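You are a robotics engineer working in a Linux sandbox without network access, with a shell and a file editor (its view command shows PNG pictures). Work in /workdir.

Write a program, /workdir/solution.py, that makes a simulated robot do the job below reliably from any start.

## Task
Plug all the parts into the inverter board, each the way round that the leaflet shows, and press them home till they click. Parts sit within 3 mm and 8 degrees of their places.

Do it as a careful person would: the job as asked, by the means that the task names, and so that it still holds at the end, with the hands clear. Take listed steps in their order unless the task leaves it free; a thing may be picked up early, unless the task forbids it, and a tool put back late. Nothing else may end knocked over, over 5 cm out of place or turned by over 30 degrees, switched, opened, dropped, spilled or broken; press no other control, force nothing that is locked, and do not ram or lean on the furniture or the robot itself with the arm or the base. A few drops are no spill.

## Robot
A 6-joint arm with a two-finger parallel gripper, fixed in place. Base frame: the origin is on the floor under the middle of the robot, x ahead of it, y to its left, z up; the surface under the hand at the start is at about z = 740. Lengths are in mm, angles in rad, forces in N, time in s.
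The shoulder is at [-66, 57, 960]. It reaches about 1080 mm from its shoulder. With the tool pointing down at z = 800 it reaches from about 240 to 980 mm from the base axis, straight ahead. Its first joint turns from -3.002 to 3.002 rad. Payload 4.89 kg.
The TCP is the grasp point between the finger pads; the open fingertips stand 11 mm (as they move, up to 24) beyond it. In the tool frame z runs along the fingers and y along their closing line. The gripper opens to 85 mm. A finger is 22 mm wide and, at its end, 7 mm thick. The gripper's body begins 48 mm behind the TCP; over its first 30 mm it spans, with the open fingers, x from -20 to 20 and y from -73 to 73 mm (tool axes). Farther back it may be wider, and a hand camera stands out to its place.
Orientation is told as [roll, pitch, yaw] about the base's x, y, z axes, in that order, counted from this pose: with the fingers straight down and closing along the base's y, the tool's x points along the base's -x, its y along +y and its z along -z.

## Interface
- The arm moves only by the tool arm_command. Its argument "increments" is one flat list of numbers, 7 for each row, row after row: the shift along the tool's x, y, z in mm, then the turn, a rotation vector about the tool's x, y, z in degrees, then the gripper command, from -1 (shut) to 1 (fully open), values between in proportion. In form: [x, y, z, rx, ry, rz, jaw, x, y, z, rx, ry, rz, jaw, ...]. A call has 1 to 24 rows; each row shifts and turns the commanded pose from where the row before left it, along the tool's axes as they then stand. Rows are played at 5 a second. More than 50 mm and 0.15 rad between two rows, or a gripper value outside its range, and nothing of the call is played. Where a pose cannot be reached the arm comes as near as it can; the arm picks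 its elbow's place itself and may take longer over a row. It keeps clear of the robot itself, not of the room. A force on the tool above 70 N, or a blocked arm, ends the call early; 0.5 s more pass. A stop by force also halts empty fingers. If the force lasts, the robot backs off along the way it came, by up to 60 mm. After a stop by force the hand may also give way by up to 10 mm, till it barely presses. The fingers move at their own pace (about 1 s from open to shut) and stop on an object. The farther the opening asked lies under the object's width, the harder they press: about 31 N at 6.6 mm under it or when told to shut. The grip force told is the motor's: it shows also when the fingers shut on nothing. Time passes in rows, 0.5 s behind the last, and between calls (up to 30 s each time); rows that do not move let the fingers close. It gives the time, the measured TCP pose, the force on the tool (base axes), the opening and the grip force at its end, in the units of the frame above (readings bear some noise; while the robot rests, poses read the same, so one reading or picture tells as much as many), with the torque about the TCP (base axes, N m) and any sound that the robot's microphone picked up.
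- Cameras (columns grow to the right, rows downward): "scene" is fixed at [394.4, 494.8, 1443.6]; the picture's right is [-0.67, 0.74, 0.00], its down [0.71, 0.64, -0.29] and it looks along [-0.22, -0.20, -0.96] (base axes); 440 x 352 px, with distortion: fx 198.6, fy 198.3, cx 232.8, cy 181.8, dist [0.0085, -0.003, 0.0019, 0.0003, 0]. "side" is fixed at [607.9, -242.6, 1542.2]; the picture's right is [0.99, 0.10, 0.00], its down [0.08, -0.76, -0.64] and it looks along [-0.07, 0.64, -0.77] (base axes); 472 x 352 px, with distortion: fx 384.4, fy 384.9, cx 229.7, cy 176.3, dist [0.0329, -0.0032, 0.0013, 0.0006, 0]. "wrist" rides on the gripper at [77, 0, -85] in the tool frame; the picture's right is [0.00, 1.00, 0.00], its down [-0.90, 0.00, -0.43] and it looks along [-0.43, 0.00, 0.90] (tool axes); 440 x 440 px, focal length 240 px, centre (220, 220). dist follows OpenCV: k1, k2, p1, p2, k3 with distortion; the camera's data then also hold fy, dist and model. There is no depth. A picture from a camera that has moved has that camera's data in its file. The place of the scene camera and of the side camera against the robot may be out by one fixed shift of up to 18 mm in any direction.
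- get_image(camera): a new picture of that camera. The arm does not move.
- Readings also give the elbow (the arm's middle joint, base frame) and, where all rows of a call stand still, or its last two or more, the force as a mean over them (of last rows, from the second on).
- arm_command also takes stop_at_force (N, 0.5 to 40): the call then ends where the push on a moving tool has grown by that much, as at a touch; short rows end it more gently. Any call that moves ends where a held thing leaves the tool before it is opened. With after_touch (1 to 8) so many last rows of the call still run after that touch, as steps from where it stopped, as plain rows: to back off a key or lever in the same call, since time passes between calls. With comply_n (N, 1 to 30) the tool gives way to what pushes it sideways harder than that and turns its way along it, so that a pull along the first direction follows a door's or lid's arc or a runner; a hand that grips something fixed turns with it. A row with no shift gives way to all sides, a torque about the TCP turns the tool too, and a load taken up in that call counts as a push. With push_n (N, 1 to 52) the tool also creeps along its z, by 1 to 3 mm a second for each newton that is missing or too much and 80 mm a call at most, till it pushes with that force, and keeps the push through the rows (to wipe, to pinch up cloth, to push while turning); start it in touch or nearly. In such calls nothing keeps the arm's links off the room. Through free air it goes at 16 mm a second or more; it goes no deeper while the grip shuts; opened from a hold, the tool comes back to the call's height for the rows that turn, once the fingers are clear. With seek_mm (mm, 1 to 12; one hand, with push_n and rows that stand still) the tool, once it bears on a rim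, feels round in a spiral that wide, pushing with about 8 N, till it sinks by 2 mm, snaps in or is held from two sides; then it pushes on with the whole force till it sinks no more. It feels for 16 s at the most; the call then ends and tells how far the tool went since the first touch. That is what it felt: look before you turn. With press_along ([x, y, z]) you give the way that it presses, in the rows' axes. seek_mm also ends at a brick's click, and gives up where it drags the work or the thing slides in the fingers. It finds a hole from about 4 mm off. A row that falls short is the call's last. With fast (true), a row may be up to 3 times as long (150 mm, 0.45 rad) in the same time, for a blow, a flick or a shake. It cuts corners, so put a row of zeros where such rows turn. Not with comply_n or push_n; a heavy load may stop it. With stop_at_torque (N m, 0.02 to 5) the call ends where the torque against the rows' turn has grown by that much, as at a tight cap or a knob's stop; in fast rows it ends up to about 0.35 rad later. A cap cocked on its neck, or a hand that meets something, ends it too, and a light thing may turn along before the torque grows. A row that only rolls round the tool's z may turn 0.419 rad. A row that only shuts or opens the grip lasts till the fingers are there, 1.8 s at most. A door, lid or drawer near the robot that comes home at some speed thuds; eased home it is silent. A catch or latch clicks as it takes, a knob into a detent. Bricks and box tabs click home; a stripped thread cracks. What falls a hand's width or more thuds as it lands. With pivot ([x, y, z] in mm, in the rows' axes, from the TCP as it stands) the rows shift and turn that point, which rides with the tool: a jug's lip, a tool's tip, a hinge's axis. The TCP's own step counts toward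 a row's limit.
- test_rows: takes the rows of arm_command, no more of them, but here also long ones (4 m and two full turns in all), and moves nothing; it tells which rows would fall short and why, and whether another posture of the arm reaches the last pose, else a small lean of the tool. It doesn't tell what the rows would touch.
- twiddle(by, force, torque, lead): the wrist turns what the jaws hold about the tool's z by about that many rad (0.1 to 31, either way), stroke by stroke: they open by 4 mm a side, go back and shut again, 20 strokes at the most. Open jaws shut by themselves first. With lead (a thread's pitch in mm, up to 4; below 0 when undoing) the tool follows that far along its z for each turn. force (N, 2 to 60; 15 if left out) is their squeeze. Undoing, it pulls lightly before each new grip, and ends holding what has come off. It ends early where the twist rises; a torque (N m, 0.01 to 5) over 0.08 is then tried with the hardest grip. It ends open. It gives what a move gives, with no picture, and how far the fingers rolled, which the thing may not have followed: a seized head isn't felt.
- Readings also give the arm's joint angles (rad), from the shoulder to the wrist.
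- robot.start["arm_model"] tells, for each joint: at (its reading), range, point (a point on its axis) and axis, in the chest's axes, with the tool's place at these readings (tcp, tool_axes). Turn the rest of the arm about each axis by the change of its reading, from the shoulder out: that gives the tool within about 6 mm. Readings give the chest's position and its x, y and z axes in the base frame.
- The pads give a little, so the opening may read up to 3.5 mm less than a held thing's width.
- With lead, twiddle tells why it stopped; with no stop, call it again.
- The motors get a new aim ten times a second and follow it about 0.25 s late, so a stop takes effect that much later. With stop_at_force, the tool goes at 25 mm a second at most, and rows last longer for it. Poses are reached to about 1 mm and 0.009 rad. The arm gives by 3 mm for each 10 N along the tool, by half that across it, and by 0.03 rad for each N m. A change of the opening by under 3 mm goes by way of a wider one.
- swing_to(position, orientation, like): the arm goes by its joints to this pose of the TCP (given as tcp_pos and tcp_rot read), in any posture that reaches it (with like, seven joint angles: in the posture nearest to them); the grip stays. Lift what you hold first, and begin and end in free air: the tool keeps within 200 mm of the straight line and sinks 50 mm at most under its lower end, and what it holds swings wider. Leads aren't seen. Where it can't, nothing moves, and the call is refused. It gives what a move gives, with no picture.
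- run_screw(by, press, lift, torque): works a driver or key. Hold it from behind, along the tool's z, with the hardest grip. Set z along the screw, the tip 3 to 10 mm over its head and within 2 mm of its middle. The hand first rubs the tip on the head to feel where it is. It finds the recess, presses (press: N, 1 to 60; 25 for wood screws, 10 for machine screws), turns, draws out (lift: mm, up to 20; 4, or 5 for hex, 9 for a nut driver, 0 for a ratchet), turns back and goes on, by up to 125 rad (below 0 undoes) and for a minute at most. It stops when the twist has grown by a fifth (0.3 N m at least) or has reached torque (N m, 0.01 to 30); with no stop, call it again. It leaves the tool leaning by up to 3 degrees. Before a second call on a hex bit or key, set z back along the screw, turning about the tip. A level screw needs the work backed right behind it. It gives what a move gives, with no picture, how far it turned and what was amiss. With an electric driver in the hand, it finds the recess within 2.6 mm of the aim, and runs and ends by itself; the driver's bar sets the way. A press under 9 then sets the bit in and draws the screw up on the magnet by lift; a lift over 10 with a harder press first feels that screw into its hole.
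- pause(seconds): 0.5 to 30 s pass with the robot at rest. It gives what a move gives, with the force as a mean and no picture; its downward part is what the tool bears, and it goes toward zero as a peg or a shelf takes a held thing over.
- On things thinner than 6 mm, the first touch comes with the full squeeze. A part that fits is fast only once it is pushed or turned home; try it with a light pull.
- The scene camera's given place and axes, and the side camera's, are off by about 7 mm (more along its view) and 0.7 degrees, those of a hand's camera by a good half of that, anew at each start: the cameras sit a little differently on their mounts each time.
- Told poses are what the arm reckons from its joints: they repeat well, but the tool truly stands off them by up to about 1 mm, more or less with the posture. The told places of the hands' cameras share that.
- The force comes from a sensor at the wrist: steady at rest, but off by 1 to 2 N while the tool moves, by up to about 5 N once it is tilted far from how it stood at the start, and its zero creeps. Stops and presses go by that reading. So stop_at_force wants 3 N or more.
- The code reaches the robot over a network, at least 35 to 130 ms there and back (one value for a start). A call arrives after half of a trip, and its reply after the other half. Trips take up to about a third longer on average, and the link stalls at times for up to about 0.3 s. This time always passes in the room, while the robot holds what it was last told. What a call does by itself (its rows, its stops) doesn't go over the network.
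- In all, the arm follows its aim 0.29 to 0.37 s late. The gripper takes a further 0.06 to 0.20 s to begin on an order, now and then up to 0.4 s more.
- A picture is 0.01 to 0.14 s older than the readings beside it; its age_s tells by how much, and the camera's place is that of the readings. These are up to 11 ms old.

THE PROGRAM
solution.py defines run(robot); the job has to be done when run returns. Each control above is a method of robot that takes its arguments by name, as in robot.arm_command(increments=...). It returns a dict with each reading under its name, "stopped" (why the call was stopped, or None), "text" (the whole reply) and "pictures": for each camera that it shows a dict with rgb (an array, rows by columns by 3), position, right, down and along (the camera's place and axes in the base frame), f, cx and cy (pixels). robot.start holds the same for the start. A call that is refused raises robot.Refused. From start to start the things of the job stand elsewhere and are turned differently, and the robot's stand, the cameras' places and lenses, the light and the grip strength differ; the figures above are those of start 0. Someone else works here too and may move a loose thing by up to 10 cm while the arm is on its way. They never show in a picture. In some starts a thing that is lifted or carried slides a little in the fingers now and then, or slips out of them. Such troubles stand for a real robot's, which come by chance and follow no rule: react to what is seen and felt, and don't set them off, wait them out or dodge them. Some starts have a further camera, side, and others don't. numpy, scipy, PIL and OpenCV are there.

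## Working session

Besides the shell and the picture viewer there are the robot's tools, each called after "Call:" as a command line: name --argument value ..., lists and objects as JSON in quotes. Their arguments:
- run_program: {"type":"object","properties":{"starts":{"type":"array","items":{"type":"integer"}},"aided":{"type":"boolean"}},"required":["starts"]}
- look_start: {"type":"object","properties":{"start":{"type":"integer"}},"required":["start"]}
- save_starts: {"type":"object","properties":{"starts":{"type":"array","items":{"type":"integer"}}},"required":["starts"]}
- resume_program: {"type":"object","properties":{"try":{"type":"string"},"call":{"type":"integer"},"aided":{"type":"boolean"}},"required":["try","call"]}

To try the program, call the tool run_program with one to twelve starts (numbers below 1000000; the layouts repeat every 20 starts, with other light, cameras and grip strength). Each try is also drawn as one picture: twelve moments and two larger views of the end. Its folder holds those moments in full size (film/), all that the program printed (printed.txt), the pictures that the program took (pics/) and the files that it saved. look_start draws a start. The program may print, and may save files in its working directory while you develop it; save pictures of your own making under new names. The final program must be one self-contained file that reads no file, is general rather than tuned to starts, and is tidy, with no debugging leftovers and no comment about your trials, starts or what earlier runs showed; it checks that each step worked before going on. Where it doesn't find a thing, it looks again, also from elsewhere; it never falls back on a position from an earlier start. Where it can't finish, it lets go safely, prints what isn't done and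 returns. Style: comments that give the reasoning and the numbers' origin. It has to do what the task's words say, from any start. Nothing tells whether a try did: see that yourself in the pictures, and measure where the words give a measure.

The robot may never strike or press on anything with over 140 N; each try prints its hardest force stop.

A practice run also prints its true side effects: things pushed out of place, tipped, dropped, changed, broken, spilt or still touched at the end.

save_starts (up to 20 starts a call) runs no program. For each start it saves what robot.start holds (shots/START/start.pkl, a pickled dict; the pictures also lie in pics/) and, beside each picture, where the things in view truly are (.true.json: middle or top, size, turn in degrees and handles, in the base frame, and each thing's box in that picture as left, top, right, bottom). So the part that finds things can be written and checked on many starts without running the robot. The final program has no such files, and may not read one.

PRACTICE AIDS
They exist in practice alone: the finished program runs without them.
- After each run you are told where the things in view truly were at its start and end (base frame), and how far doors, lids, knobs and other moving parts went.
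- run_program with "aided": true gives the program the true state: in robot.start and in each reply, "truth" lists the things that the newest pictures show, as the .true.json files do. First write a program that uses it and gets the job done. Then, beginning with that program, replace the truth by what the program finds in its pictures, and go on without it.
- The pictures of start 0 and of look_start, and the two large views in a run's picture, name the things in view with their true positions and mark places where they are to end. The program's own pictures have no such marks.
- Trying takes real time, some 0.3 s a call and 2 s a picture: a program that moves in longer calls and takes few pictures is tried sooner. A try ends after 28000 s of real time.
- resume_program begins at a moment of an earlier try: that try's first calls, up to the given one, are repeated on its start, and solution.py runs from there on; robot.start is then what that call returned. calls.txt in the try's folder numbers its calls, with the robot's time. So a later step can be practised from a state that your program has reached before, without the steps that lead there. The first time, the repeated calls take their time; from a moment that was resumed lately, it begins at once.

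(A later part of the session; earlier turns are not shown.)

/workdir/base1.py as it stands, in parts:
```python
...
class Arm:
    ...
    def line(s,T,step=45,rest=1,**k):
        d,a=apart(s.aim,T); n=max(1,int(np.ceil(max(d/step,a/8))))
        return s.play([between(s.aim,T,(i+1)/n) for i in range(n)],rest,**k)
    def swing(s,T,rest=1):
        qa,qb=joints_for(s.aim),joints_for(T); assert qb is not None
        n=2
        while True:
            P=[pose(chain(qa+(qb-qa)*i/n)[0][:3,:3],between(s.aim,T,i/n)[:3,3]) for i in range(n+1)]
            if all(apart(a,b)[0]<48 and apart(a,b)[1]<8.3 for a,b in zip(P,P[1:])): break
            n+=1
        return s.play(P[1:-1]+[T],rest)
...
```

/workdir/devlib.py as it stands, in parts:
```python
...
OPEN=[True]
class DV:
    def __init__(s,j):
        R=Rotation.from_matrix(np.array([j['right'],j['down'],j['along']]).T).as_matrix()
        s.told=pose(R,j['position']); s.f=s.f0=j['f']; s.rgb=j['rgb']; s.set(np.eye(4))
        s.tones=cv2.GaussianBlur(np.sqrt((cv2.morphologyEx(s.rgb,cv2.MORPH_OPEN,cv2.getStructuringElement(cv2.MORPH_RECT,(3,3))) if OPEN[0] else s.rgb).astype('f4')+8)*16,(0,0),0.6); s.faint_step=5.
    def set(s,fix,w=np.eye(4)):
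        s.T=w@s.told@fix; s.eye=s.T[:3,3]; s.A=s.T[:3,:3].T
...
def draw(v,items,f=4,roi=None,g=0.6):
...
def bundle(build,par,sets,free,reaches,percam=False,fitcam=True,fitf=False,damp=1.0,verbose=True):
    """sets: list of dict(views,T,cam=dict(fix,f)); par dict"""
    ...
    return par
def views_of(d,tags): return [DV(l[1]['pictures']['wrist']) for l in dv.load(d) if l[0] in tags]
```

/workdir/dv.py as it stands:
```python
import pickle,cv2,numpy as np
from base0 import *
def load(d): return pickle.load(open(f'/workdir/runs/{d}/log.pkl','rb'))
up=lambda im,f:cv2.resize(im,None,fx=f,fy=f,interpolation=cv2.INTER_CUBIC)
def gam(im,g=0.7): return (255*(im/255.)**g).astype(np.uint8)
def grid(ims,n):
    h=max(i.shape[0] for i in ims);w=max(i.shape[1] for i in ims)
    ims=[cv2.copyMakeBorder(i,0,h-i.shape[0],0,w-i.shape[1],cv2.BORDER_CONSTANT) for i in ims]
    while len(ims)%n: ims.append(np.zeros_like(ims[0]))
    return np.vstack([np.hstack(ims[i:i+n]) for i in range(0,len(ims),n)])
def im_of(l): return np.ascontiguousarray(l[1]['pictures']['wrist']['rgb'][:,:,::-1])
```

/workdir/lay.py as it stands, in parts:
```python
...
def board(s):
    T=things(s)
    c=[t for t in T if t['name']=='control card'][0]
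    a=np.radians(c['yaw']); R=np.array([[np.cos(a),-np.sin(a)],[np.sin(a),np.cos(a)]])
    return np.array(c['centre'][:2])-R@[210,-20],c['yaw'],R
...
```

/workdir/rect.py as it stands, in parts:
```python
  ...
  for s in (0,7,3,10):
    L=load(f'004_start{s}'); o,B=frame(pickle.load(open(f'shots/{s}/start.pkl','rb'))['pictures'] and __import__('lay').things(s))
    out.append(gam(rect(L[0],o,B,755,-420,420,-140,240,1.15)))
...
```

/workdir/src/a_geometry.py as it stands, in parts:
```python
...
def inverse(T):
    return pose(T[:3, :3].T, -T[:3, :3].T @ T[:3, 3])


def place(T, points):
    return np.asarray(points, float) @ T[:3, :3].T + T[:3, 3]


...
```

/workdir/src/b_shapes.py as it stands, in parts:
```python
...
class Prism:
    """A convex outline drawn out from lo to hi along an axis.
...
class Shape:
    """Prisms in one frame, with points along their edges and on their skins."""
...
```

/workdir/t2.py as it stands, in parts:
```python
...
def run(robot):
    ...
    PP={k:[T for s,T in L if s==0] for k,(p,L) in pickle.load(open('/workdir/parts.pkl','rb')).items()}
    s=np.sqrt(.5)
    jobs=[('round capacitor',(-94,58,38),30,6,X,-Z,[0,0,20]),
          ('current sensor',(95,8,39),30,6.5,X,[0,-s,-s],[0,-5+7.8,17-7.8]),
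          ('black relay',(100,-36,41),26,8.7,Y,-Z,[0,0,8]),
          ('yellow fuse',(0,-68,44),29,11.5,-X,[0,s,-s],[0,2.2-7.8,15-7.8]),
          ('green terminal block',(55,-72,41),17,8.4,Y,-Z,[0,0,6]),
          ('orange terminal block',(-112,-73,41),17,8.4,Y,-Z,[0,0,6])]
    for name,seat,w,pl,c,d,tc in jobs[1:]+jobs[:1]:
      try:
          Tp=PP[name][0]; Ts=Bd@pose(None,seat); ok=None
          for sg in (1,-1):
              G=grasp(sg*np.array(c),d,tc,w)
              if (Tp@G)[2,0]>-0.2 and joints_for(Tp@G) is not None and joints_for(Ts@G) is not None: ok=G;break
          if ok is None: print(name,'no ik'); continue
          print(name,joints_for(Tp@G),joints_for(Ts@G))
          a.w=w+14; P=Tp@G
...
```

Call:
run_program --starts '[0]' --aided true

```text
start 0: the program crashed; ended at 38 s after 27 calls; force stops 0; side effects: none; picture: runs/008_start0/film.png
truly, at the start (base frame, mm): gate driver card middle [555.0, 555.0, 771.0], turned -45.0 degrees; gate driver card middle [505.0, 604.0, 771.0], turned -45.0 degrees; gate driver card middle [838.0, 272.0, 771.0], turned -45.0 degrees; gate driver card middle [887.0, 223.0, 771.0], turned -45.0 degrees; round capacitor middle [255.0, 595.0, 763.0], turned 130.0 degrees; round capacitor middle [428.0, 436.0, 771.0], turned -130.0 degrees; round capacitor middle [614.0, 551.0, 771.0], turned -11.0 degrees; ring choke middle [927.0, 294.0, 757.0], turned 3.0 degrees; current sensor middle [744.0, 103.0, 755.0], turned -104.0 degrees; control card middle [749.0, 169.0, 774.0], turned -45.0 degrees; black relay middle [710.0, 140.0, 765.0], turned 50.0 degrees; yellow fuse middle [515.0, 269.0, 752.0], turned 102.0 degrees; yellow fuse middle [358.0, 659.0, 744.0], turned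 101.0 degrees; orange terminal block middle [341.0, 454.0, 763.0], turned -135.0 degrees; green terminal block middle [786.0, 378.0, 763.0], turned -136.0 degrees
truly, at the end (base frame, mm): gate driver card middle [555.0, 555.0, 771.0], turned -45.0 degrees; gate driver card middle [505.0, 604.0, 771.0], turned -45.0 degrees; gate driver card middle [838.0, 272.0, 771.0], turned -45.0 degrees; gate driver card middle [887.0, 223.0, 771.0], turned -45.0 degrees; round capacitor middle [255.0, 595.0, 763.0], turned 130.0 degrees; round capacitor middle [428.0, 436.0, 771.0], turned -130.0 degrees; round capacitor middle [614.0, 551.0, 771.0], turned -11.0 degrees; ring choke middle [927.0, 294.0, 757.0], turned 3.0 degrees; current sensor middle [688.0, 271.0, 798.0], turned -45.0 degrees; control card middle [749.0, 169.0, 774.0], turned -45.0 degrees; black relay middle [703.0, 137.0, 763.0], turned 50.0 degrees; yellow fuse middle [515.0, 269.0, 752.0], turned 102.0 degrees; yellow fuse middle [358.0, 659.0, 744.0], turned 101.0 degrees; orange terminal block middle [341.0, 454.0, 763.0], turned -135.0 degrees; green terminal block middle [786.0, 378.0, 763.0], turned -136.0 degrees; inverter main board middle [615.0, 332.0, 770.0], turned -45.0 degrees
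current sensor [ 0.02  0.83  2.    3.61  1.75 -2.95] [0.33 1.18 0.57 1.02 1.89 2.81]
at 9.1 [243.63 -78.36  36.7 ] F [13.43  3.54 22.6 ] M [ 0.4   0.55 -0.34] w 44.0 0.0 [] {}
grip 10.6 [238.4  -78.65  28.5 ] F [-0.85  3.54  5.4 ] M [ 0.01  0.21 -0.1 ] w 30.0 30.8 ['mean force: [4.49, 0.85, 9.23]'] {}
lift 12.1 [239.32 -79.    50.9 ] F [ 0.35  0.78 -0.1 ] M [-0.05  0.05 -0.05] w 30.0 31.2 [] {}
want [95.   27.59 64.99]
hover 25.5 [94.69 27.52 75.9 ] F [0.28 0.28 0.1 ] M [ 0.   -0.07 -0.02] w 30.0 31.0 ['mean force: [0.23, -0.04, 0.16]'] {}
touch 27.1 [94.26 28.08 71.9 ] F [ 0.28  0.42 -0.4 ] M [ 0.11 -0.08 -0.11] w 30.0 31.3 ["stopped in row 5: the force on the tool changed by as much as was asked; the commanded pose now lies on the row's line, as far along as the tool got"] {}
 push 28.1 [94.33 28.01 72.  ] F [-0.21  2.19  2.9 ] M [ 0.18 -0.11 -0.07] w 30.0 30.6 [] {}
 push 29.2 [94.26 28.08 71.9 ] F [-0.21  2.9   7.1 ] M [ 0.04 -0.11 -0.06] w 30.0 31.2 [] {}
 push 30.2 [94.26 28.08 70.4 ] F [0.35 2.9  8.8 ] M [ 0.01 -0.07 -0.13] w 30.0 30.5 [] {}
 push 31.2 [94.55 28.08 67.4 ] F [0.07 2.9  7.5 ] M [-0.06 -0.11 -0.1 ] w 30.0 31.2 ['heard: snap'] {'heard': 'snap'}
 push 32.2 [94.33 28.3  66.9 ] F [ 0.71  3.96 11.1 ] M [-0.14 -0.03 -0.15] w 30.0 30.8 [] {}
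 push 33.3 [94.33 28.44 66.7 ] F [ 0.78  4.31 15.1 ] M [-0.26  0.01 -0.14] w 30.0 30.7 [] {}
relax 34.4 [94.41 28.23 66.9 ] F [0.49 2.9  0.9 ] M [ 0.1  -0.03 -0.12] w 30.0 31.1 [] {}
black relay [ 0.01  0.66  1.66  2.33  1.57 -0.88] [0.16 0.58 1.7  2.28 1.57 0.95]
Traceback (most recent call last):
  File "solution.py", line 62, in run
    a.swing(pose(P[:3,:3],[*P[:2,3],930])); a.line(shifted(P,30*Z)); a.line(P,step=10); a.show('at',Bd); a.pic('open')
    ~~~~~~~^^^^^^^^^^^^^^^^^^^^^^^^^^^^^^^
  File "solution.py", line 29, in swing
    P=[pose(chain(qa+(qb-qa)*i/n)[0][:3,:3],between(s.aim,T,i/n)[:3,3]) for i in range(n+1)]
                      ~~^~~
TypeError: unsupported operand type(s) for -: 'float' and 'NoneType'
```

```bash
cd /workdir && sed -i 's/qa,qb=joints_for(s.aim),joints_for(T); assert qb is not None/qa,qb=np.delete(s.reply["joint angles"],2),joints_for(T); assert qb is not None/' base1.py && sed -i 's/jobs\[1:\]+jobs\[:1\]/jobs[2:]+jobs[:1]/; s/930/880/g' t2.py && cat base1.py t2.py > solution.py
```

```text
(no output)
```

Call:
run_program --starts '[0]' --aided true

```text
start 0: the program ran to its end; ended at 177 s after 146 calls; force stops 0; side effects: none; picture: runs/009_start0/film.png
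truly, at the start (base frame, mm): gate driver card middle [555.0, 555.0, 771.0], turned -45.0 degrees; gate driver card middle [505.0, 604.0, 771.0], turned -45.0 degrees; gate driver card middle [838.0, 272.0, 771.0], turned -45.0 degrees; gate driver card middle [887.0, 223.0, 771.0], turned -45.0 degrees; round capacitor middle [255.0, 595.0, 763.0], turned 130.0 degrees; round capacitor middle [428.0, 436.0, 771.0], turned -130.0 degrees; round capacitor middle [614.0, 551.0, 771.0], turned -11.0 degrees; ring choke middle [927.0, 294.0, 757.0], turned 3.0 degrees; current sensor middle [744.0, 103.0, 755.0], turned -104.0 degrees; control card middle [749.0, 169.0, 774.0], turned -45.0 degrees; black relay middle [710.0, 140.0, 765.0], turned 50.0 degrees; yellow fuse middle [515.0, 269.0, 752.0], turned 102.0 degrees; yellow fuse middle [358.0, 659.0, 744.0], turned 101.0 degrees; orange terminal block middle [341.0, 454.0, 763.0], turned -135.0 degrees; green terminal block middle [786.0, 378.0, 763.0], turned -136.0 degrees
truly, at the end (base frame, mm): gate driver card middle [555.0, 555.0, 771.0], turned -45.0 degrees; gate driver card middle [506.0, 604.0, 771.0], turned -45.0 degrees; gate driver card middle [838.0, 272.0, 771.0], turned -45.0 degrees; gate driver card middle [888.0, 223.0, 771.0], turned -45.0 degrees; round capacitor middle [590.0, 439.0, 803.0], turned -45.0 degrees; round capacitor middle [428.0, 436.0, 771.0], turned -130.0 degrees; round capacitor middle [615.0, 551.0, 771.0], turned -11.0 degrees; ring choke middle [927.0, 294.0, 757.0], turned 3.0 degrees; current sensor middle [744.0, 103.0, 755.0], turned -104.0 degrees; control card middle [750.0, 169.0, 774.0], turned -45.0 degrees; black relay middle [661.0, 236.0, 798.0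], turned -45.0 degrees; yellow fuse middle [515.0, 269.0, 752.0], turned 102.0 degrees; yellow fuse middle [358.0, 659.0, 744.0], turned 101.0 degrees; orange terminal block middle [485.0, 360.0, 795.0], turned -45.0 degrees; green terminal block middle [604.0, 243.0, 795.0], turned -45.0 degrees; inverter main board middle [616.0, 332.0, 770.0], turned -45.0 degrees
 71.8 ] F [ 1.06  2.05 11.4 ] M [ 0.05 -0.15  0.02] w 16.6 31.3 ['heard: snap'] {'heard': 'snap'}
 push 133.9 [-111.48  -72.1    71.6 ] F [ 0.85  0.28 17.6 ] M [ 0.06 -0.08  0.01] w 16.6 30.5 [] {}
 push 134.9 [-111.41  -72.17   71.5 ] F [ 0.92 -0.49 22.6 ] M [-0.05  0.02  0.02] w 16.6 30.5 [] {}
relax 135.9 [-111.41  -72.17   71.5 ] F [ 2.9   5.45 -1.5 ] M [ 0.12 -0.02  0.02] w 16.6 31.4 [] {}
round capacitor [1.04 0.59 1.78 2.39 1.57 0.35] [0.5  0.65 1.55 2.19 1.57 2.85]
at 146.4 [-441.06  -67.74   41.  ] F [ 0.14  0.28 -0.2 ] M [-0.07  0.01  0.  ] w 44.0 0.0 [] {}
grip 147.9 [-441.06  -67.74   41.2 ] F [-0.07 -0.49  0.4 ] M [ 0.01 -0.03  0.  ] w 30.0 31.6 ['mean force: [-0.29, -0.21, 0.37]'] {}
lift 149.3 [-441.13  -67.81   66.1 ] F [-0.64  0.07 -0.6 ] M [-0.04 -0.08 -0.02] w 30.0 31.2 [] {}
want [-94.    58.    81.74]
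hover 158.5 [-93.55  58.01  91.2 ] F [-0.28 -0.71 -0.2 ] M [ 0.09 -0.05  0.01] w 29.6 30.5 ['mean force: [-0.25, 0.13, -0.2]'] {}
touch 160.2 [-93.41  57.59  88.6 ] F [-0.78 -0.21 -0.2 ] M [ 0.03 -0.08 -0.15] w 29.6 30.5 ["stopped in row 5: the force on the tool changed by as much as was asked; the commanded pose now lies on the row's line, as far along as the tool got"] {}
 push 161.2 [-93.41  57.59  88.6 ] F [-0.99 -1.13  4.4 ] M [-0.02 -0.09 -0.16] w 29.6 30.7 [] {}
 push 162.3 [-93.34  57.66  88.6 ] F [-1.27 -1.98  8.9 ] M [-0.09 -0.06 -0.16] w 29.6 31.2 [] {}
 push 163.3 [-93.34  57.66  88.6 ] F [-1.7  -3.54 12.9 ] M [-0.06 -0.08 -0.15] w 29.6 31.0 [] {}
 push 164.3 [-93.34  57.8   86.9 ] F [-1.2  -3.61 14.3 ] M [-0.14 -0.   -0.14] w 29.6 30.5 [] {}
 push 165.3 [-93.34  58.23  86.4 ] F [-2.05 -3.47 17.3 ] M [-0.19 -0.05 -0.2 ] w 29.6 31.0 [] {}
 push 166.4 [-93.2   59.78  86.1 ] F [-1.34 -0.5  19.6 ] M [-0.16  0.06 -0.33] w 29.6 31.2 [] {}
 push 167.4 [-93.2   59.64  86.1 ] F [-1.56 -0.14 22.5 ] M [ 0.01  0.04 -0.33] w 29.6 31.2 [] {}
 push 168.4 [-92.99  60.13  83.7 ] F [-1.34  1.77 21.8 ] M [ 0.02  0.01 -0.23] w 30.0 30.9 [] {}
 push 169.4 [-93.06  60.35  82.1 ] F [-1.77  2.19 22.9 ] M [ 0.11  0.06 -0.24] w 30.0 30.8 [] {}
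 push 170.5 [-93.41  59.71  79.3 ] F [-1.91 -0.78 22.6 ] M [ 0.03 -0.01 -0.21] w 30.0 30.5 ['heard: snap'] {'heard': 'snap'}
 push 171.5 [-93.41  59.    77.7 ] F [-1.91 -2.62 24.1 ] M [-0.06 -0.01 -0.12] w 30.0 30.9 [] {}
 push 172.5 [-93.48  58.65  75.5 ] F [-2.19 -4.31 24.3 ] M [-0.08 -0.01 -0.1 ] w 30.0 30.8 [] {}
relax 173.6 [-93.41  58.44  75.5 ] F [-0.35  2.76  1.2 ] M [ 0.17 -0.07 -0.09] w 30.0 30.5 [] {}
```

```bash
cd /workdir && sed "s/stopped in row [0-9]*: the force.*//; s/\[\] {}//; s/ M \[[^]]*\]//" runs/009_start0/printed.txt | cut -c1-200
```

```text
black relay [ 0.01  0.66  1.66  2.33  1.57 -0.88] [0.16 0.58 1.7  2.28 1.57 0.95]
at 6.7 [202.83 -69.82  40.1 ] F [-0.28 -0.42  0.  ] w 40.0 0.0 
grip 8.1 [202.83 -69.82  40.1 ] F [-0.57 -0.57  0.6 ] w 25.9 30.9 ['mean force: [-0.48, -0.03, 0.45]'] {}
lift 9.6 [202.9  -69.89  65.2 ] F [-0.07  0.21 -0.5 ] w 25.9 30.8 
want [100.   -36.    73.03]
hover 16.7 [100.08 -35.7   85.6 ] F [ 0.14  0.   -0.1 ] w 25.9 30.6 ['mean force: [0.04, 0.01, -0.25]'] {}
touch 18.6 [ 99.94 -35.98  80.4 ] F [ 0.07 -0.07  0.4 ] w 25.9 31.0 ["
 push 19.6 [ 99.8  -35.98  80.  ] F [-1.27 -0.57  4.  ] w 25.9 30.4 
 push 20.7 [ 99.51 -36.12  79.5 ] F [-1.7  -0.99  6.3 ] w 25.9 30.3 
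 push 21.7 [ 99.58 -36.05  78.4 ] F [-2.26 -1.7   8.  ] w 25.9 31.0 
 push 22.7 [ 99.51 -35.84  77.6 ] F [-2.62 -3.04 11.6 ] w 25.9 31.0 
 push 23.7 [ 99.44 -36.05  77.1 ] F [-2.97 -3.54 13.8 ] w 25.9 30.6 
 push 24.8 [ 99.44 -36.05  74.8 ] F [-2.83 -3.11 12.8 ] w 25.9 30.2 
 push 25.8 [ 99.58 -35.91  72.9 ] F [-2.9  -3.18 13.6 ] w 25.9 31.0 ['heard: snap'] {'heard': 'snap'}
 push 26.8 [ 99.51 -35.84  72.8 ] F [-3.75 -3.89 17.3 ] w 25.9 30.5 
 push 27.8 [ 99.51 -35.84  72.8 ] F [-4.59 -5.02 21.8 ] w 25.9 30.3 
relax 28.9 [ 99.51 -35.98  72.8 ] F [-0.43  2.83 -0.6 ] w 25.9 31.1 
yellow fuse [0.26 0.79 1.43 1.49 1.53 0.04] [ 0.03  0.59  2.4   3.62  1.07 -0.58]
at 37.9 [ -17.56 -103.33   40.6 ] F [ -4.38 -18.1   42.5 ] w 44.0 1.0 
grip 43.8 [-22.02 -98.87  40.5 ] F [-21.    -2.91  41.7 ] w 21.8 21.0 ['mean force: [-17.3, 10.62, 41.62]'] {}
lift 45.2 [ -16.65 -100.15   52.6 ] F [-0.42  0.14 -0.1 ] w 0.0 23.9 
want [ -0.   -90.45  68.05]
hover 52.4 [ -0.39 -89.82  83.5 ] F [ 0.14 -0.71 -0.1 ] w 0.0 24.4 ['mean force: [-0.14, -0.33, -0.06]'] {}
touch 55.7 [ -0.24 -89.53  65.7 ] F [-0.14 -0.14  0.1 ] w 0.0 24.1 
 push 56.7 [ -0.39 -89.68  63.7 ] F [-0.14  0.57  0.3 ] w 0.0 24.1 
 push 57.7 [ -0.53 -89.82  62.4 ] F [ 0.28 -0.14  2.1 ] w 0.0 21.2 
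 push 58.8 [ -0.6  -90.59  61.6 ] F [-0.35 -1.49  6.4 ] w 0.0 20.9 
 push 59.8 [ -0.31 -91.3   60.8 ] F [-0.07 -2.76  7.6 ] w 0.0 20.8 
 push 60.8 [ -0.31 -91.58  60.5 ] F [-0.14 -3.54 11.9 ] w 0.0 20.5 
 push 61.8 [ -0.24 -91.66  60.4 ] F [-0.85 -5.23 17.9 ] w 0.0 21.3 
 push 62.9 [ -0.53 -92.22  59.9 ] F [-1.34 -7.14 21.4 ] w 0.0 21.1 
 push 63.9 [ -0.03 -92.86  59.1 ] F [-1.2 -7.  23.4] w 0.0 21.3 
 push 64.9 [ -0.03 -92.86  59.  ] F [-2.19 -9.12 27.6 ] w 0.0 20.5 
 push 65.9 [  0.04 -93.35  58.4 ] F [ -2.19 -10.25  31.3 ] w 0.0 21.6 
 push 67.0 [  0.11 -94.27  57.3 ] F [ -1.06 -13.65  33.  ] w 0.0 20.8 
 push 68.0 [  0.25 -94.55  56.9 ] F [ -0.42 -13.58  38.7 ] w 0.0 21.1 
relax 69.1 [  0.04 -93.49  58.5 ] F [  0.99 -10.04   2.9 ] w 0.0 20.8 
green terminal block [0.32 0.98 1.04 2.03 1.58 2.68] [0.19 0.49 1.86 2.35 1.57 0.98]
at 83.0 [ 88.08 153.45  40.1 ] F [-0.35 -0.07  0.3 ] w 30.7 0.1 
grip 84.4 [ 88.08 153.45  40.1 ] F [-0.5   0.21  0.2 ] w 17.0 30.9 ['mean force: [-0.23, 0.38, 0.2]'] {}
lift 85.8 [ 87.79 153.17  64.2 ] F [-0.35 -0.35 -0.4 ] w 17.0 30.8 
want [ 55.   -72.    71.43]
hover 92.8 [ 54.98 -72.05  84.4 ] F [-0.35  0.07 -0.1 ] w 16.6 30.6 ['mean force: [-0.29, 0.13, -0.13]'] {}
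touch 94.8 [ 55.33 -70.57  79.1 ] F [-0.35  1.06 -0.7 ] w 16.6 30.8 ["
 push 95.9 [ 55.33 -70.71  79.1 ] F [-1.06  2.47  2.2 ] w 16.6 30.6 
 push 96.9 [ 55.26 -70.78  79.1 ] F [-1.56  1.84  7.1 ] w 16.6 30.8 
 push 97.9 [ 55.26 -70.64  77.8 ] F [-1.7   0.71  9.5 ] w 16.6 31.0 
 push 98.9 [ 55.4  -70.78  77.2 ] F [-1.98  0.42 11.2 ] w 16.6 30.7 
 push 100.0 [ 55.47 -70.85  74.2 ] F [-1.7   1.13 10.6 ] w 16.6 30.9 
 push 101.0 [ 55.4  -70.92  72.8 ] F [-1.77  1.2  12.5 ] w 16.6 30.5 ['heard: snap'] {'heard': 'snap'}
 push 102.0 [ 55.4  -70.92  72.8 ] F [ 0.35  0.21 15.1 ] w 16.6 30.7 
 push 103.0 [ 55.4  -70.92  72.7 ] F [-2.76 -0.64 19.9 ] w 16.6 30.6 
relax 104.1 [ 55.4  -70.92  72.8 ] F [ 2.9   3.47 -0.9 ] w 16.6 30.5 
orange terminal block [ 0.76  0.45  2.06  2.51  1.58 -0.02] [ 0.46  0.42  1.98  2.4   1.57 -1.9 ]
at 114.0 [-280.96 -108.42   39.1 ] F [-0.14  0.28  0.  ] w 30.7 0.1 
grip 115.6 [-280.89 -108.49   39.2 ] F [-0.07  0.35 -0.5 ] w 16.6 31.1 ['mean force: [0.11, 0.28, -0.12]'] {}
lift 117.1 [-280.82 -108.56   64.2 ] F [-0.5   0.21 -0.7 ] w 16.6 30.6 
want [-112.    -73.     71.43]
hover 124.0 [-112.18  -74.22   84.  ] F [-0.28 -0.   -0.4 ] w 16.6 30.6 ['mean force: [-0.22, 0.07, -0.2]'] {}
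touch 125.7 [-111.97  -74.01   80.2 ] F [-0.57  0.42  0.4 ] w 16.6 30.6 ["
 push 126.7 [-111.9   -73.94   80.1 ] F [-1.2  -0.92  4.7 ] w 16.6 30.6 
 push 127.7 [-111.9  -73.8   80.1] F [-1.41 -1.7   9.6 ] w 16.6 30.7 
 push 128.7 [-111.48  -72.38   77.6 ] F [0.14 3.25 8.6 ] w 16.6 31.0 
 push 129.8 [-111.34  -72.24   76.7 ] F [ 0.92  2.9  10.  ] w 16.6 30.6 
 push 130.8 [-111.69  -72.17   75.9 ] F [ 1.34  2.19 13.1 ] w 16.6 31.0 
 push 131.8 [-111.48  -72.1    73.4 ] F [ 1.13  2.26 11.2 ] w 16.6 30.8 
 push 132.8 [-111.48  -72.1    71.8 ] F [ 1.06  2.05 11.4 ] w 16.6 31.3 ['heard: snap'] {'heard': 'snap'}
 push 133.9 [-111.48  -72.1    71.6 ] F [ 0.85  0.28 17.6 ] w 16.6 30.5 
 push 134.9 [-111.41  -72.17   71.5 ] F [ 0.92 -0.49 22.6 ] w 16.6 30.5 
relax 135.9 [-111.41  -72.17   71.5 ] F [ 2.9   5.45 -1.5 ] w 16.6 31.4 
round capacitor [1.04 0.59 1.78 2.39 1.57 0.35] [0.5  0.65 1.55 2.19 1.57 2.85]
at 146.4 [-441.06  -67.74   41.  ] F [ 0.14  0.28 -0.2 ] w 44.0 0.0 
grip 147.9 [-441.06  -67.74   41.2 ] F [-0.07 -0.49  0.4 ] w 30.0 31.6 ['mean force: [-0.29, -0.21, 0.37]'] {}
lift 149.3 [-441.13  -67.81   66.1 ] F [-0.64  0.07 -0.6 ] w 30.0 31.2 
want [-94.    58.    81.74]
hover 158.5 [-93.55  58.01  91.2 ] F [-0.28 -0.71 -0.2 ] w 29.6 30.5 ['mean force: [-0.25, 0.13, -0.2]'] {}
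touch 160.2 [-93.41  57.59  88.6 ] F [-0.78 -0.21 -0.2 ] w 29.6 30.5 ["
 push 161.2 [-93.41  57.59  88.6 ] F [-0.99 -1.13  4.4 ] w 29.6 30.7 
 push 162.3 [-93.34  57.66  88.6 ] F [-1.27 -1.98  8.9 ] w 29.6 31.2 
 push 163.3 [-93.34  57.66  88.6 ] F [-1.7  -3.54 12.9 ] w 29.6 31.0 
 push 164.3 [-93.34  57.8   86.9 ] F [-1.2  -3.61 14.3 ] w 29.6 30.5 
 push 165.3 [-93.34  58.23  86.4 ] F [-2.05 -3.47 17.3 ] w 29.6 31.0 
 push 166.4 [-93.2   59.78  86.1 ] F [-1.34 -0.5  19.6 ] w 29.6 31.2 
 push 167.4 [-93.2   59.64  86.1 ] F [-1.56 -0.14 22.5 ] w 29.6 31.2 
 push 168.4 [-92.99  60.13  83.7 ] F [-1.34  1.77 21.8 ] w 30.0 30.9 
 push 169.4 [-93.06  60.35  82.1 ] F [-1.77  2.19 22.9 ] w 30.0 30.8 
 push 170.5 [-93.41  59.71  79.3 ] F [-1.91 -0.78 22.6 ] w 30.0 30.5 ['heard: snap'] {'heard': 'snap'}
 push 171.5 [-93.41  59.    77.7 ] F [-1.91 -2.62 24.1 ] w 30.0 30.9 
 push 172.5 [-93.48  58.65  75.5 ] F [-2.19 -4.31 24.3 ] w 30.0 30.8 
relax 173.6 [-93.41  58.44  75.5 ] F [-0.35  2.76  1.2 ] w 30.0 30.5 
```

```bash
cd /workdir
cat > rect3.py <<'EOF'
from devlib import *
import sys
out=[]
for s in range(20):
    d=pickle.load(open(f'shots/{s}/start.pkl','rb')); o,y,R=lay.board(s)
    u,v=np.meshgrid(np.arange(-800,800,4.),np.arange(600,-500,-4.))
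    P=np.dstack([u,v])@R.T+o; P=np.dstack([P,np.full(u.shape,740.)]).reshape(-1,3)
    best=None
    for c in ('scene','side'):
        j=d['pictures'][c]; A=np.array([j['right'],j['down'],j['along']]); q=(P-j['position'])@A.T
        K=np.array([[j['f'],0,j['cx']],[0,j['fy'],j['cy']],[0,0,1]])
        x=cv2.projectPoints(q,np.zeros(3),np.zeros(3),K,np.array(j['dist']))[0].reshape(*u.shape,2)
        x[(q[:,2]<50).reshape(u.shape)|(np.hypot(q[:,0],q[:,1])>2.2*q[:,2]).reshape(u.shape)]=-9
        im=cv2.remap(j['rgb'][:,:,::-1],x.astype('f4'),None,cv2.INTER_LINEAR)
        if c=='scene': best=im
    im=best.copy()
    for k in range(-800,800,200): cv2.line(im,((k+800)//4,0),((k+800)//4,5),(0,0,255)); cv2.line(im,((k+800)//4,270),((k+800)//4,275),(0,0,255))
    for k in range(-400,600,200): cv2.line(im,(0,(600-k)//4),(5,(600-k)//4),(0,0,255)); cv2.line(im,(395,(600-k)//4),(400,(600-k)//4),(0,0,255))
    cv2.putText(im,str(s),(8,20),0,0.6,(0,255,255),2); out.append(im)
cv2.imwrite('v/a.png',dv.grid(out,5))
EOF
export OMP_NUM_THREADS=1; python3 rect3.py
```

```text
(no output)
```

View /workdir/v/a.png

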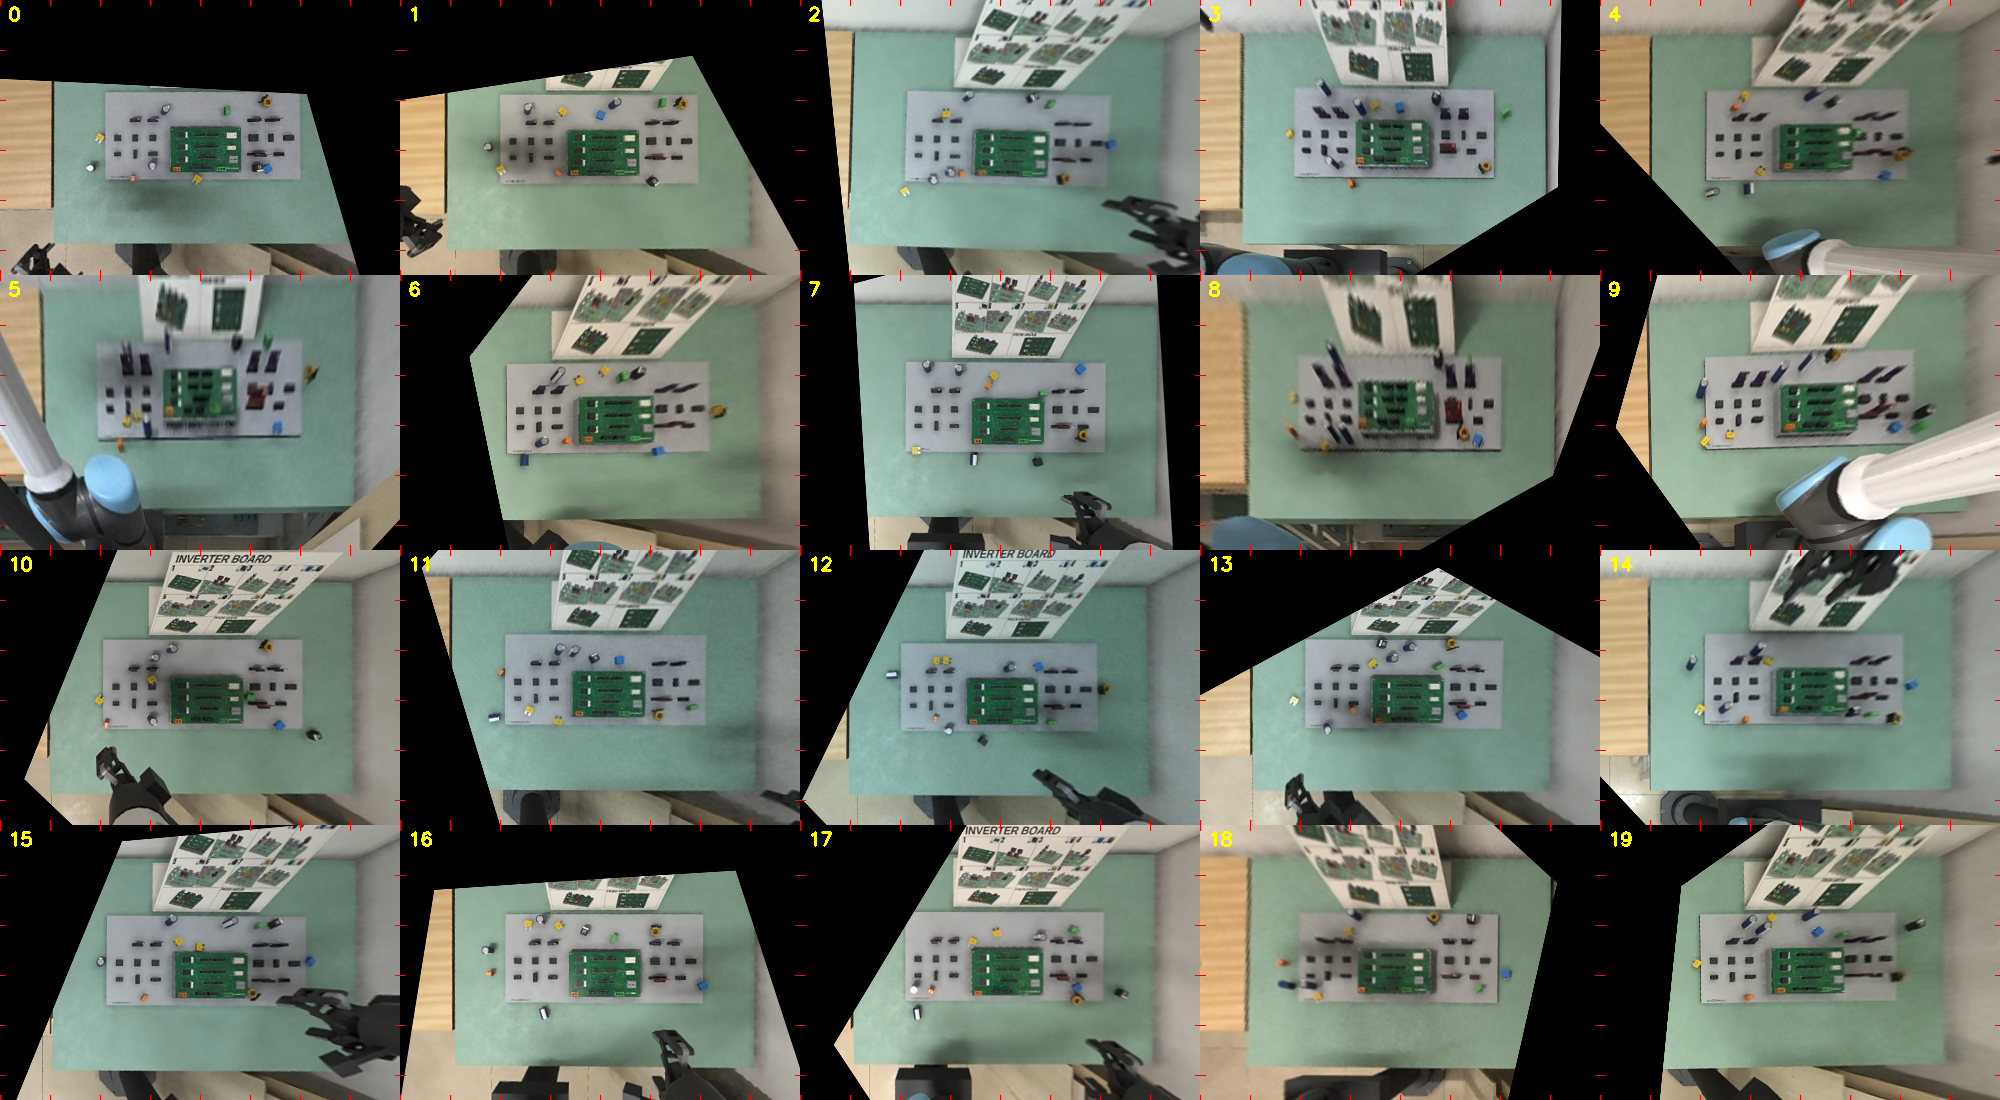

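```bash
cd /workdir && cat > fitleaf.py <<'EOF'
from devlib import *
OPEN[0]=False
cams=dict(zip((0,7,3,10),pickle.load(open('board3.pkl','rb'))[1]))
def build(p):
    o=[(p['v0'],-8),(p['v1'],p['z1']),(p['v1']+2,p['z1']-1),(p['v0']+2,-9)]
    return Shape([Prism(o,p['u0'],p['u1'],'w','x'),box((p['tu0'],p['tu1']),(p['tv0'],p['tv1']),(-30,-8),'t')],10,False)
par=dict(v0=265.,v1=385.,z1=230.,u0=-210.,u1=210.,tu0=-600.,tu1=600.,tv0=-370.,tv1=470.)
sets=[dict(views=views_of(f'004_start{s}',('leaf','over')),T=cams[s][0],cam=cams[s][1]) for s in (0,7,3,10)]
out=[]
for st in sets[:2]:
    for v in st['views'][::3]:
        v.set(st['cam']['fix']); out.append(draw(v,[(build(par),st['T'])],1,g=1))
cv2.imwrite('v/a.png',dv.grid(out,4))
EOF
export OMP_NUM_THREADS=1; python3 fitleaf.py
```

```text
(no output)
```

View /workdir/v/a.png

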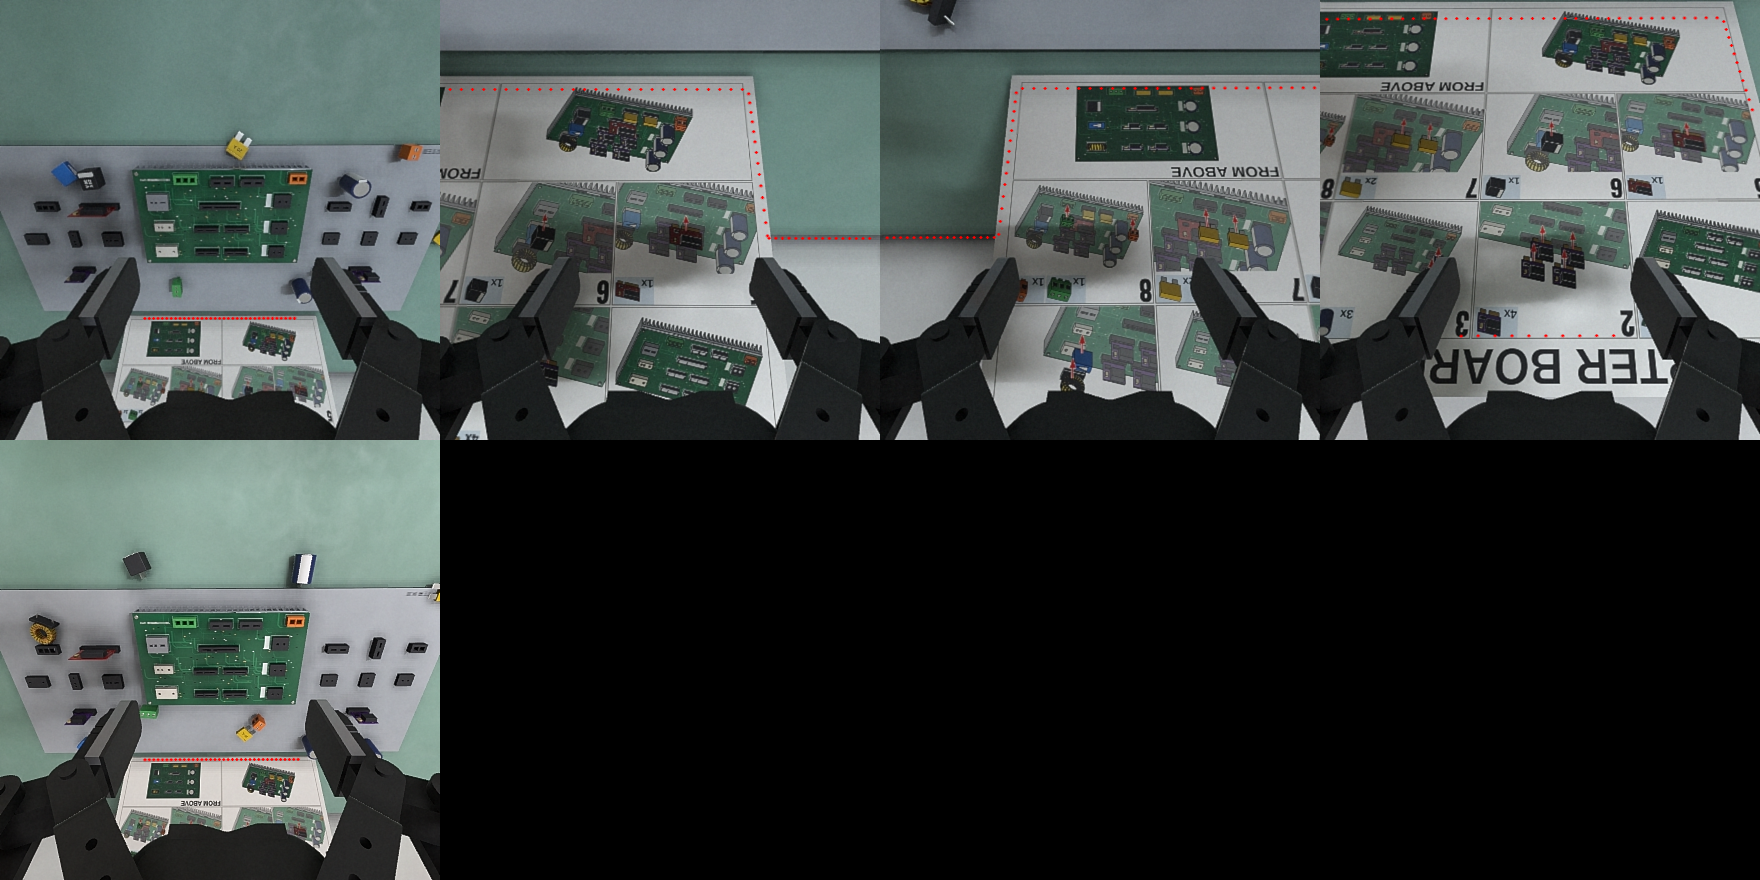

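```bash
cd /workdir && cat >> fitleaf.py <<'EOF'
j=pickle.load(open('shots/0/start.pkl','rb'))['pictures']['side']; B=inverse(cams[0][0])
for px,u in (((320,24),-210),((466,72),210),((289,102),-210),((412,203),210)):
    d=B[:3,:3]@(np.array([j['right'],j['down'],j['along']]).T@[(px[0]-j['cx'])/j['f'],(px[1]-j['cy'])/j['f'],1]); e=place(B,j['position'])
    print(e+d*(u-e[0])/d[0])
par.update(v0=255.,v1=390.,z1=265.)
bundle(build,par,sets[:1],list(par),[12,10,8,6,4,3,3,2,2],fitcam=False,damp=30,verbose=False); print(par)
out=[]
for st in sets[:1]:
    for v in st['views'][1:]:
        v.set(st['cam']['fix']); out.append(draw(v,[(build(par),st['T'])],0.8,g=1))
cv2.imwrite('v/a.png',dv.grid(out,5))
EOF
export OMP_NUM_THREADS=1; python3 fitleaf.py
```

```text
[-210.          402.61513345  260.01253037]
[210.         302.86374837 377.91850428]
[-210.          322.3788774    32.88854924]
[ 210.          489.87450038 -193.11711728]
{'v0': np.float64(253.5210057708901), 'v1': np.float64(398.76989349940726), 'z1': np.float64(261.3399915819517), 'u0': np.float64(-210.0285010765578), 'u1': np.float64(210.26343365253254), 'tu0': np.float64(-600.0), 'tu1': np.float64(600.0), 'tv0': np.float64(-370.0), 'tv1': np.float64(464.2244606856754)}
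```

View /workdir/v/a.png

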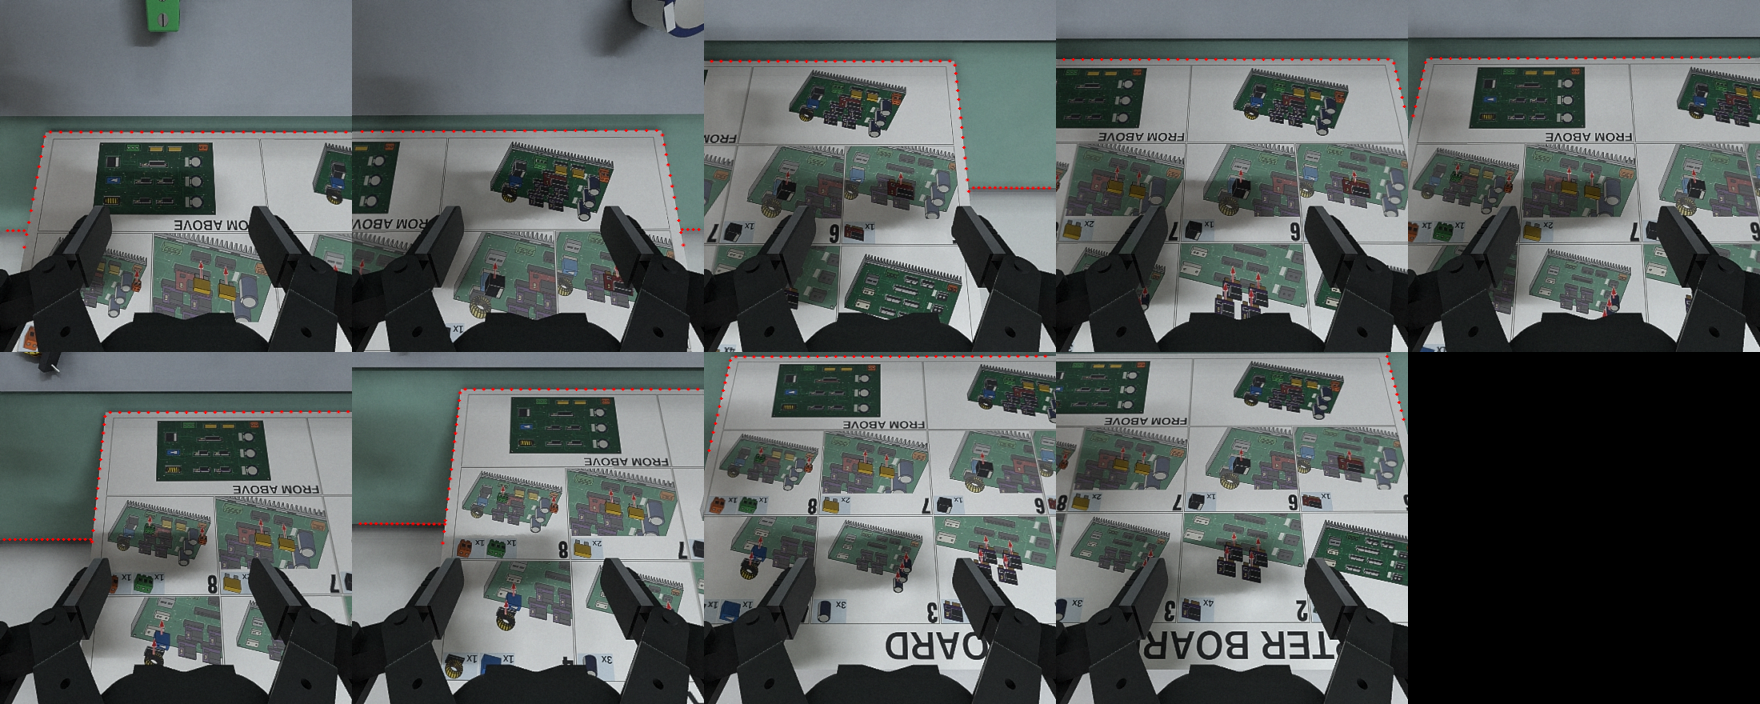

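```bash
cd /workdir
cat > zoom.py <<'EOF'
from devlib import *
out=[]
for s in (0,7,3,10):
    L=dv.load(f'004_start{s}')
    for name in ['gate driver card','control card','round capacitor','ring choke','yellow fuse','black relay','current sensor','green terminal block']:
        l=[x for x in L if x[0]==name]
        im=dv.im_of(l[min(len(l)-1,(1,3,5,7)[(0,7,3,10).index(s)])]) if l else np.zeros((440,440,3),np.uint8)
        out.append(dv.up(im[170:270,170:270].copy(),2.4))
cv2.imwrite('v/a.png',dv.grid(out,8))
for s in (0,7,3,10):
    L=dv.load(f'004_start{s}')
    print(s,[tuple(np.median(dv.im_of(l)[400:430,190:250].reshape(-1,3),0).astype(int).tolist()) for l in L[::12]])
EOF
export OMP_NUM_THREADS=1; python3 zoom.py
```

```text
0 [(27, 28, 27), (39, 38, 37), (48, 47, 44), (48, 46, 44), (34, 37, 35), (28, 27, 25), (28, 29, 24), (29, 29, 26), (37, 38, 35), (29, 29, 26)]
7 [(30, 32, 32), (42, 43, 42), (45, 45, 45), (25, 27, 25), (28, 28, 28), (38, 41, 40)]
3 [(31, 33, 34), (49, 50, 50), (41, 42, 42), (23, 25, 24), (33, 35, 34)]
10 [(23, 27, 29), (28, 32, 33), (28, 31, 33), (14, 19, 18), (20, 24, 24)]
```

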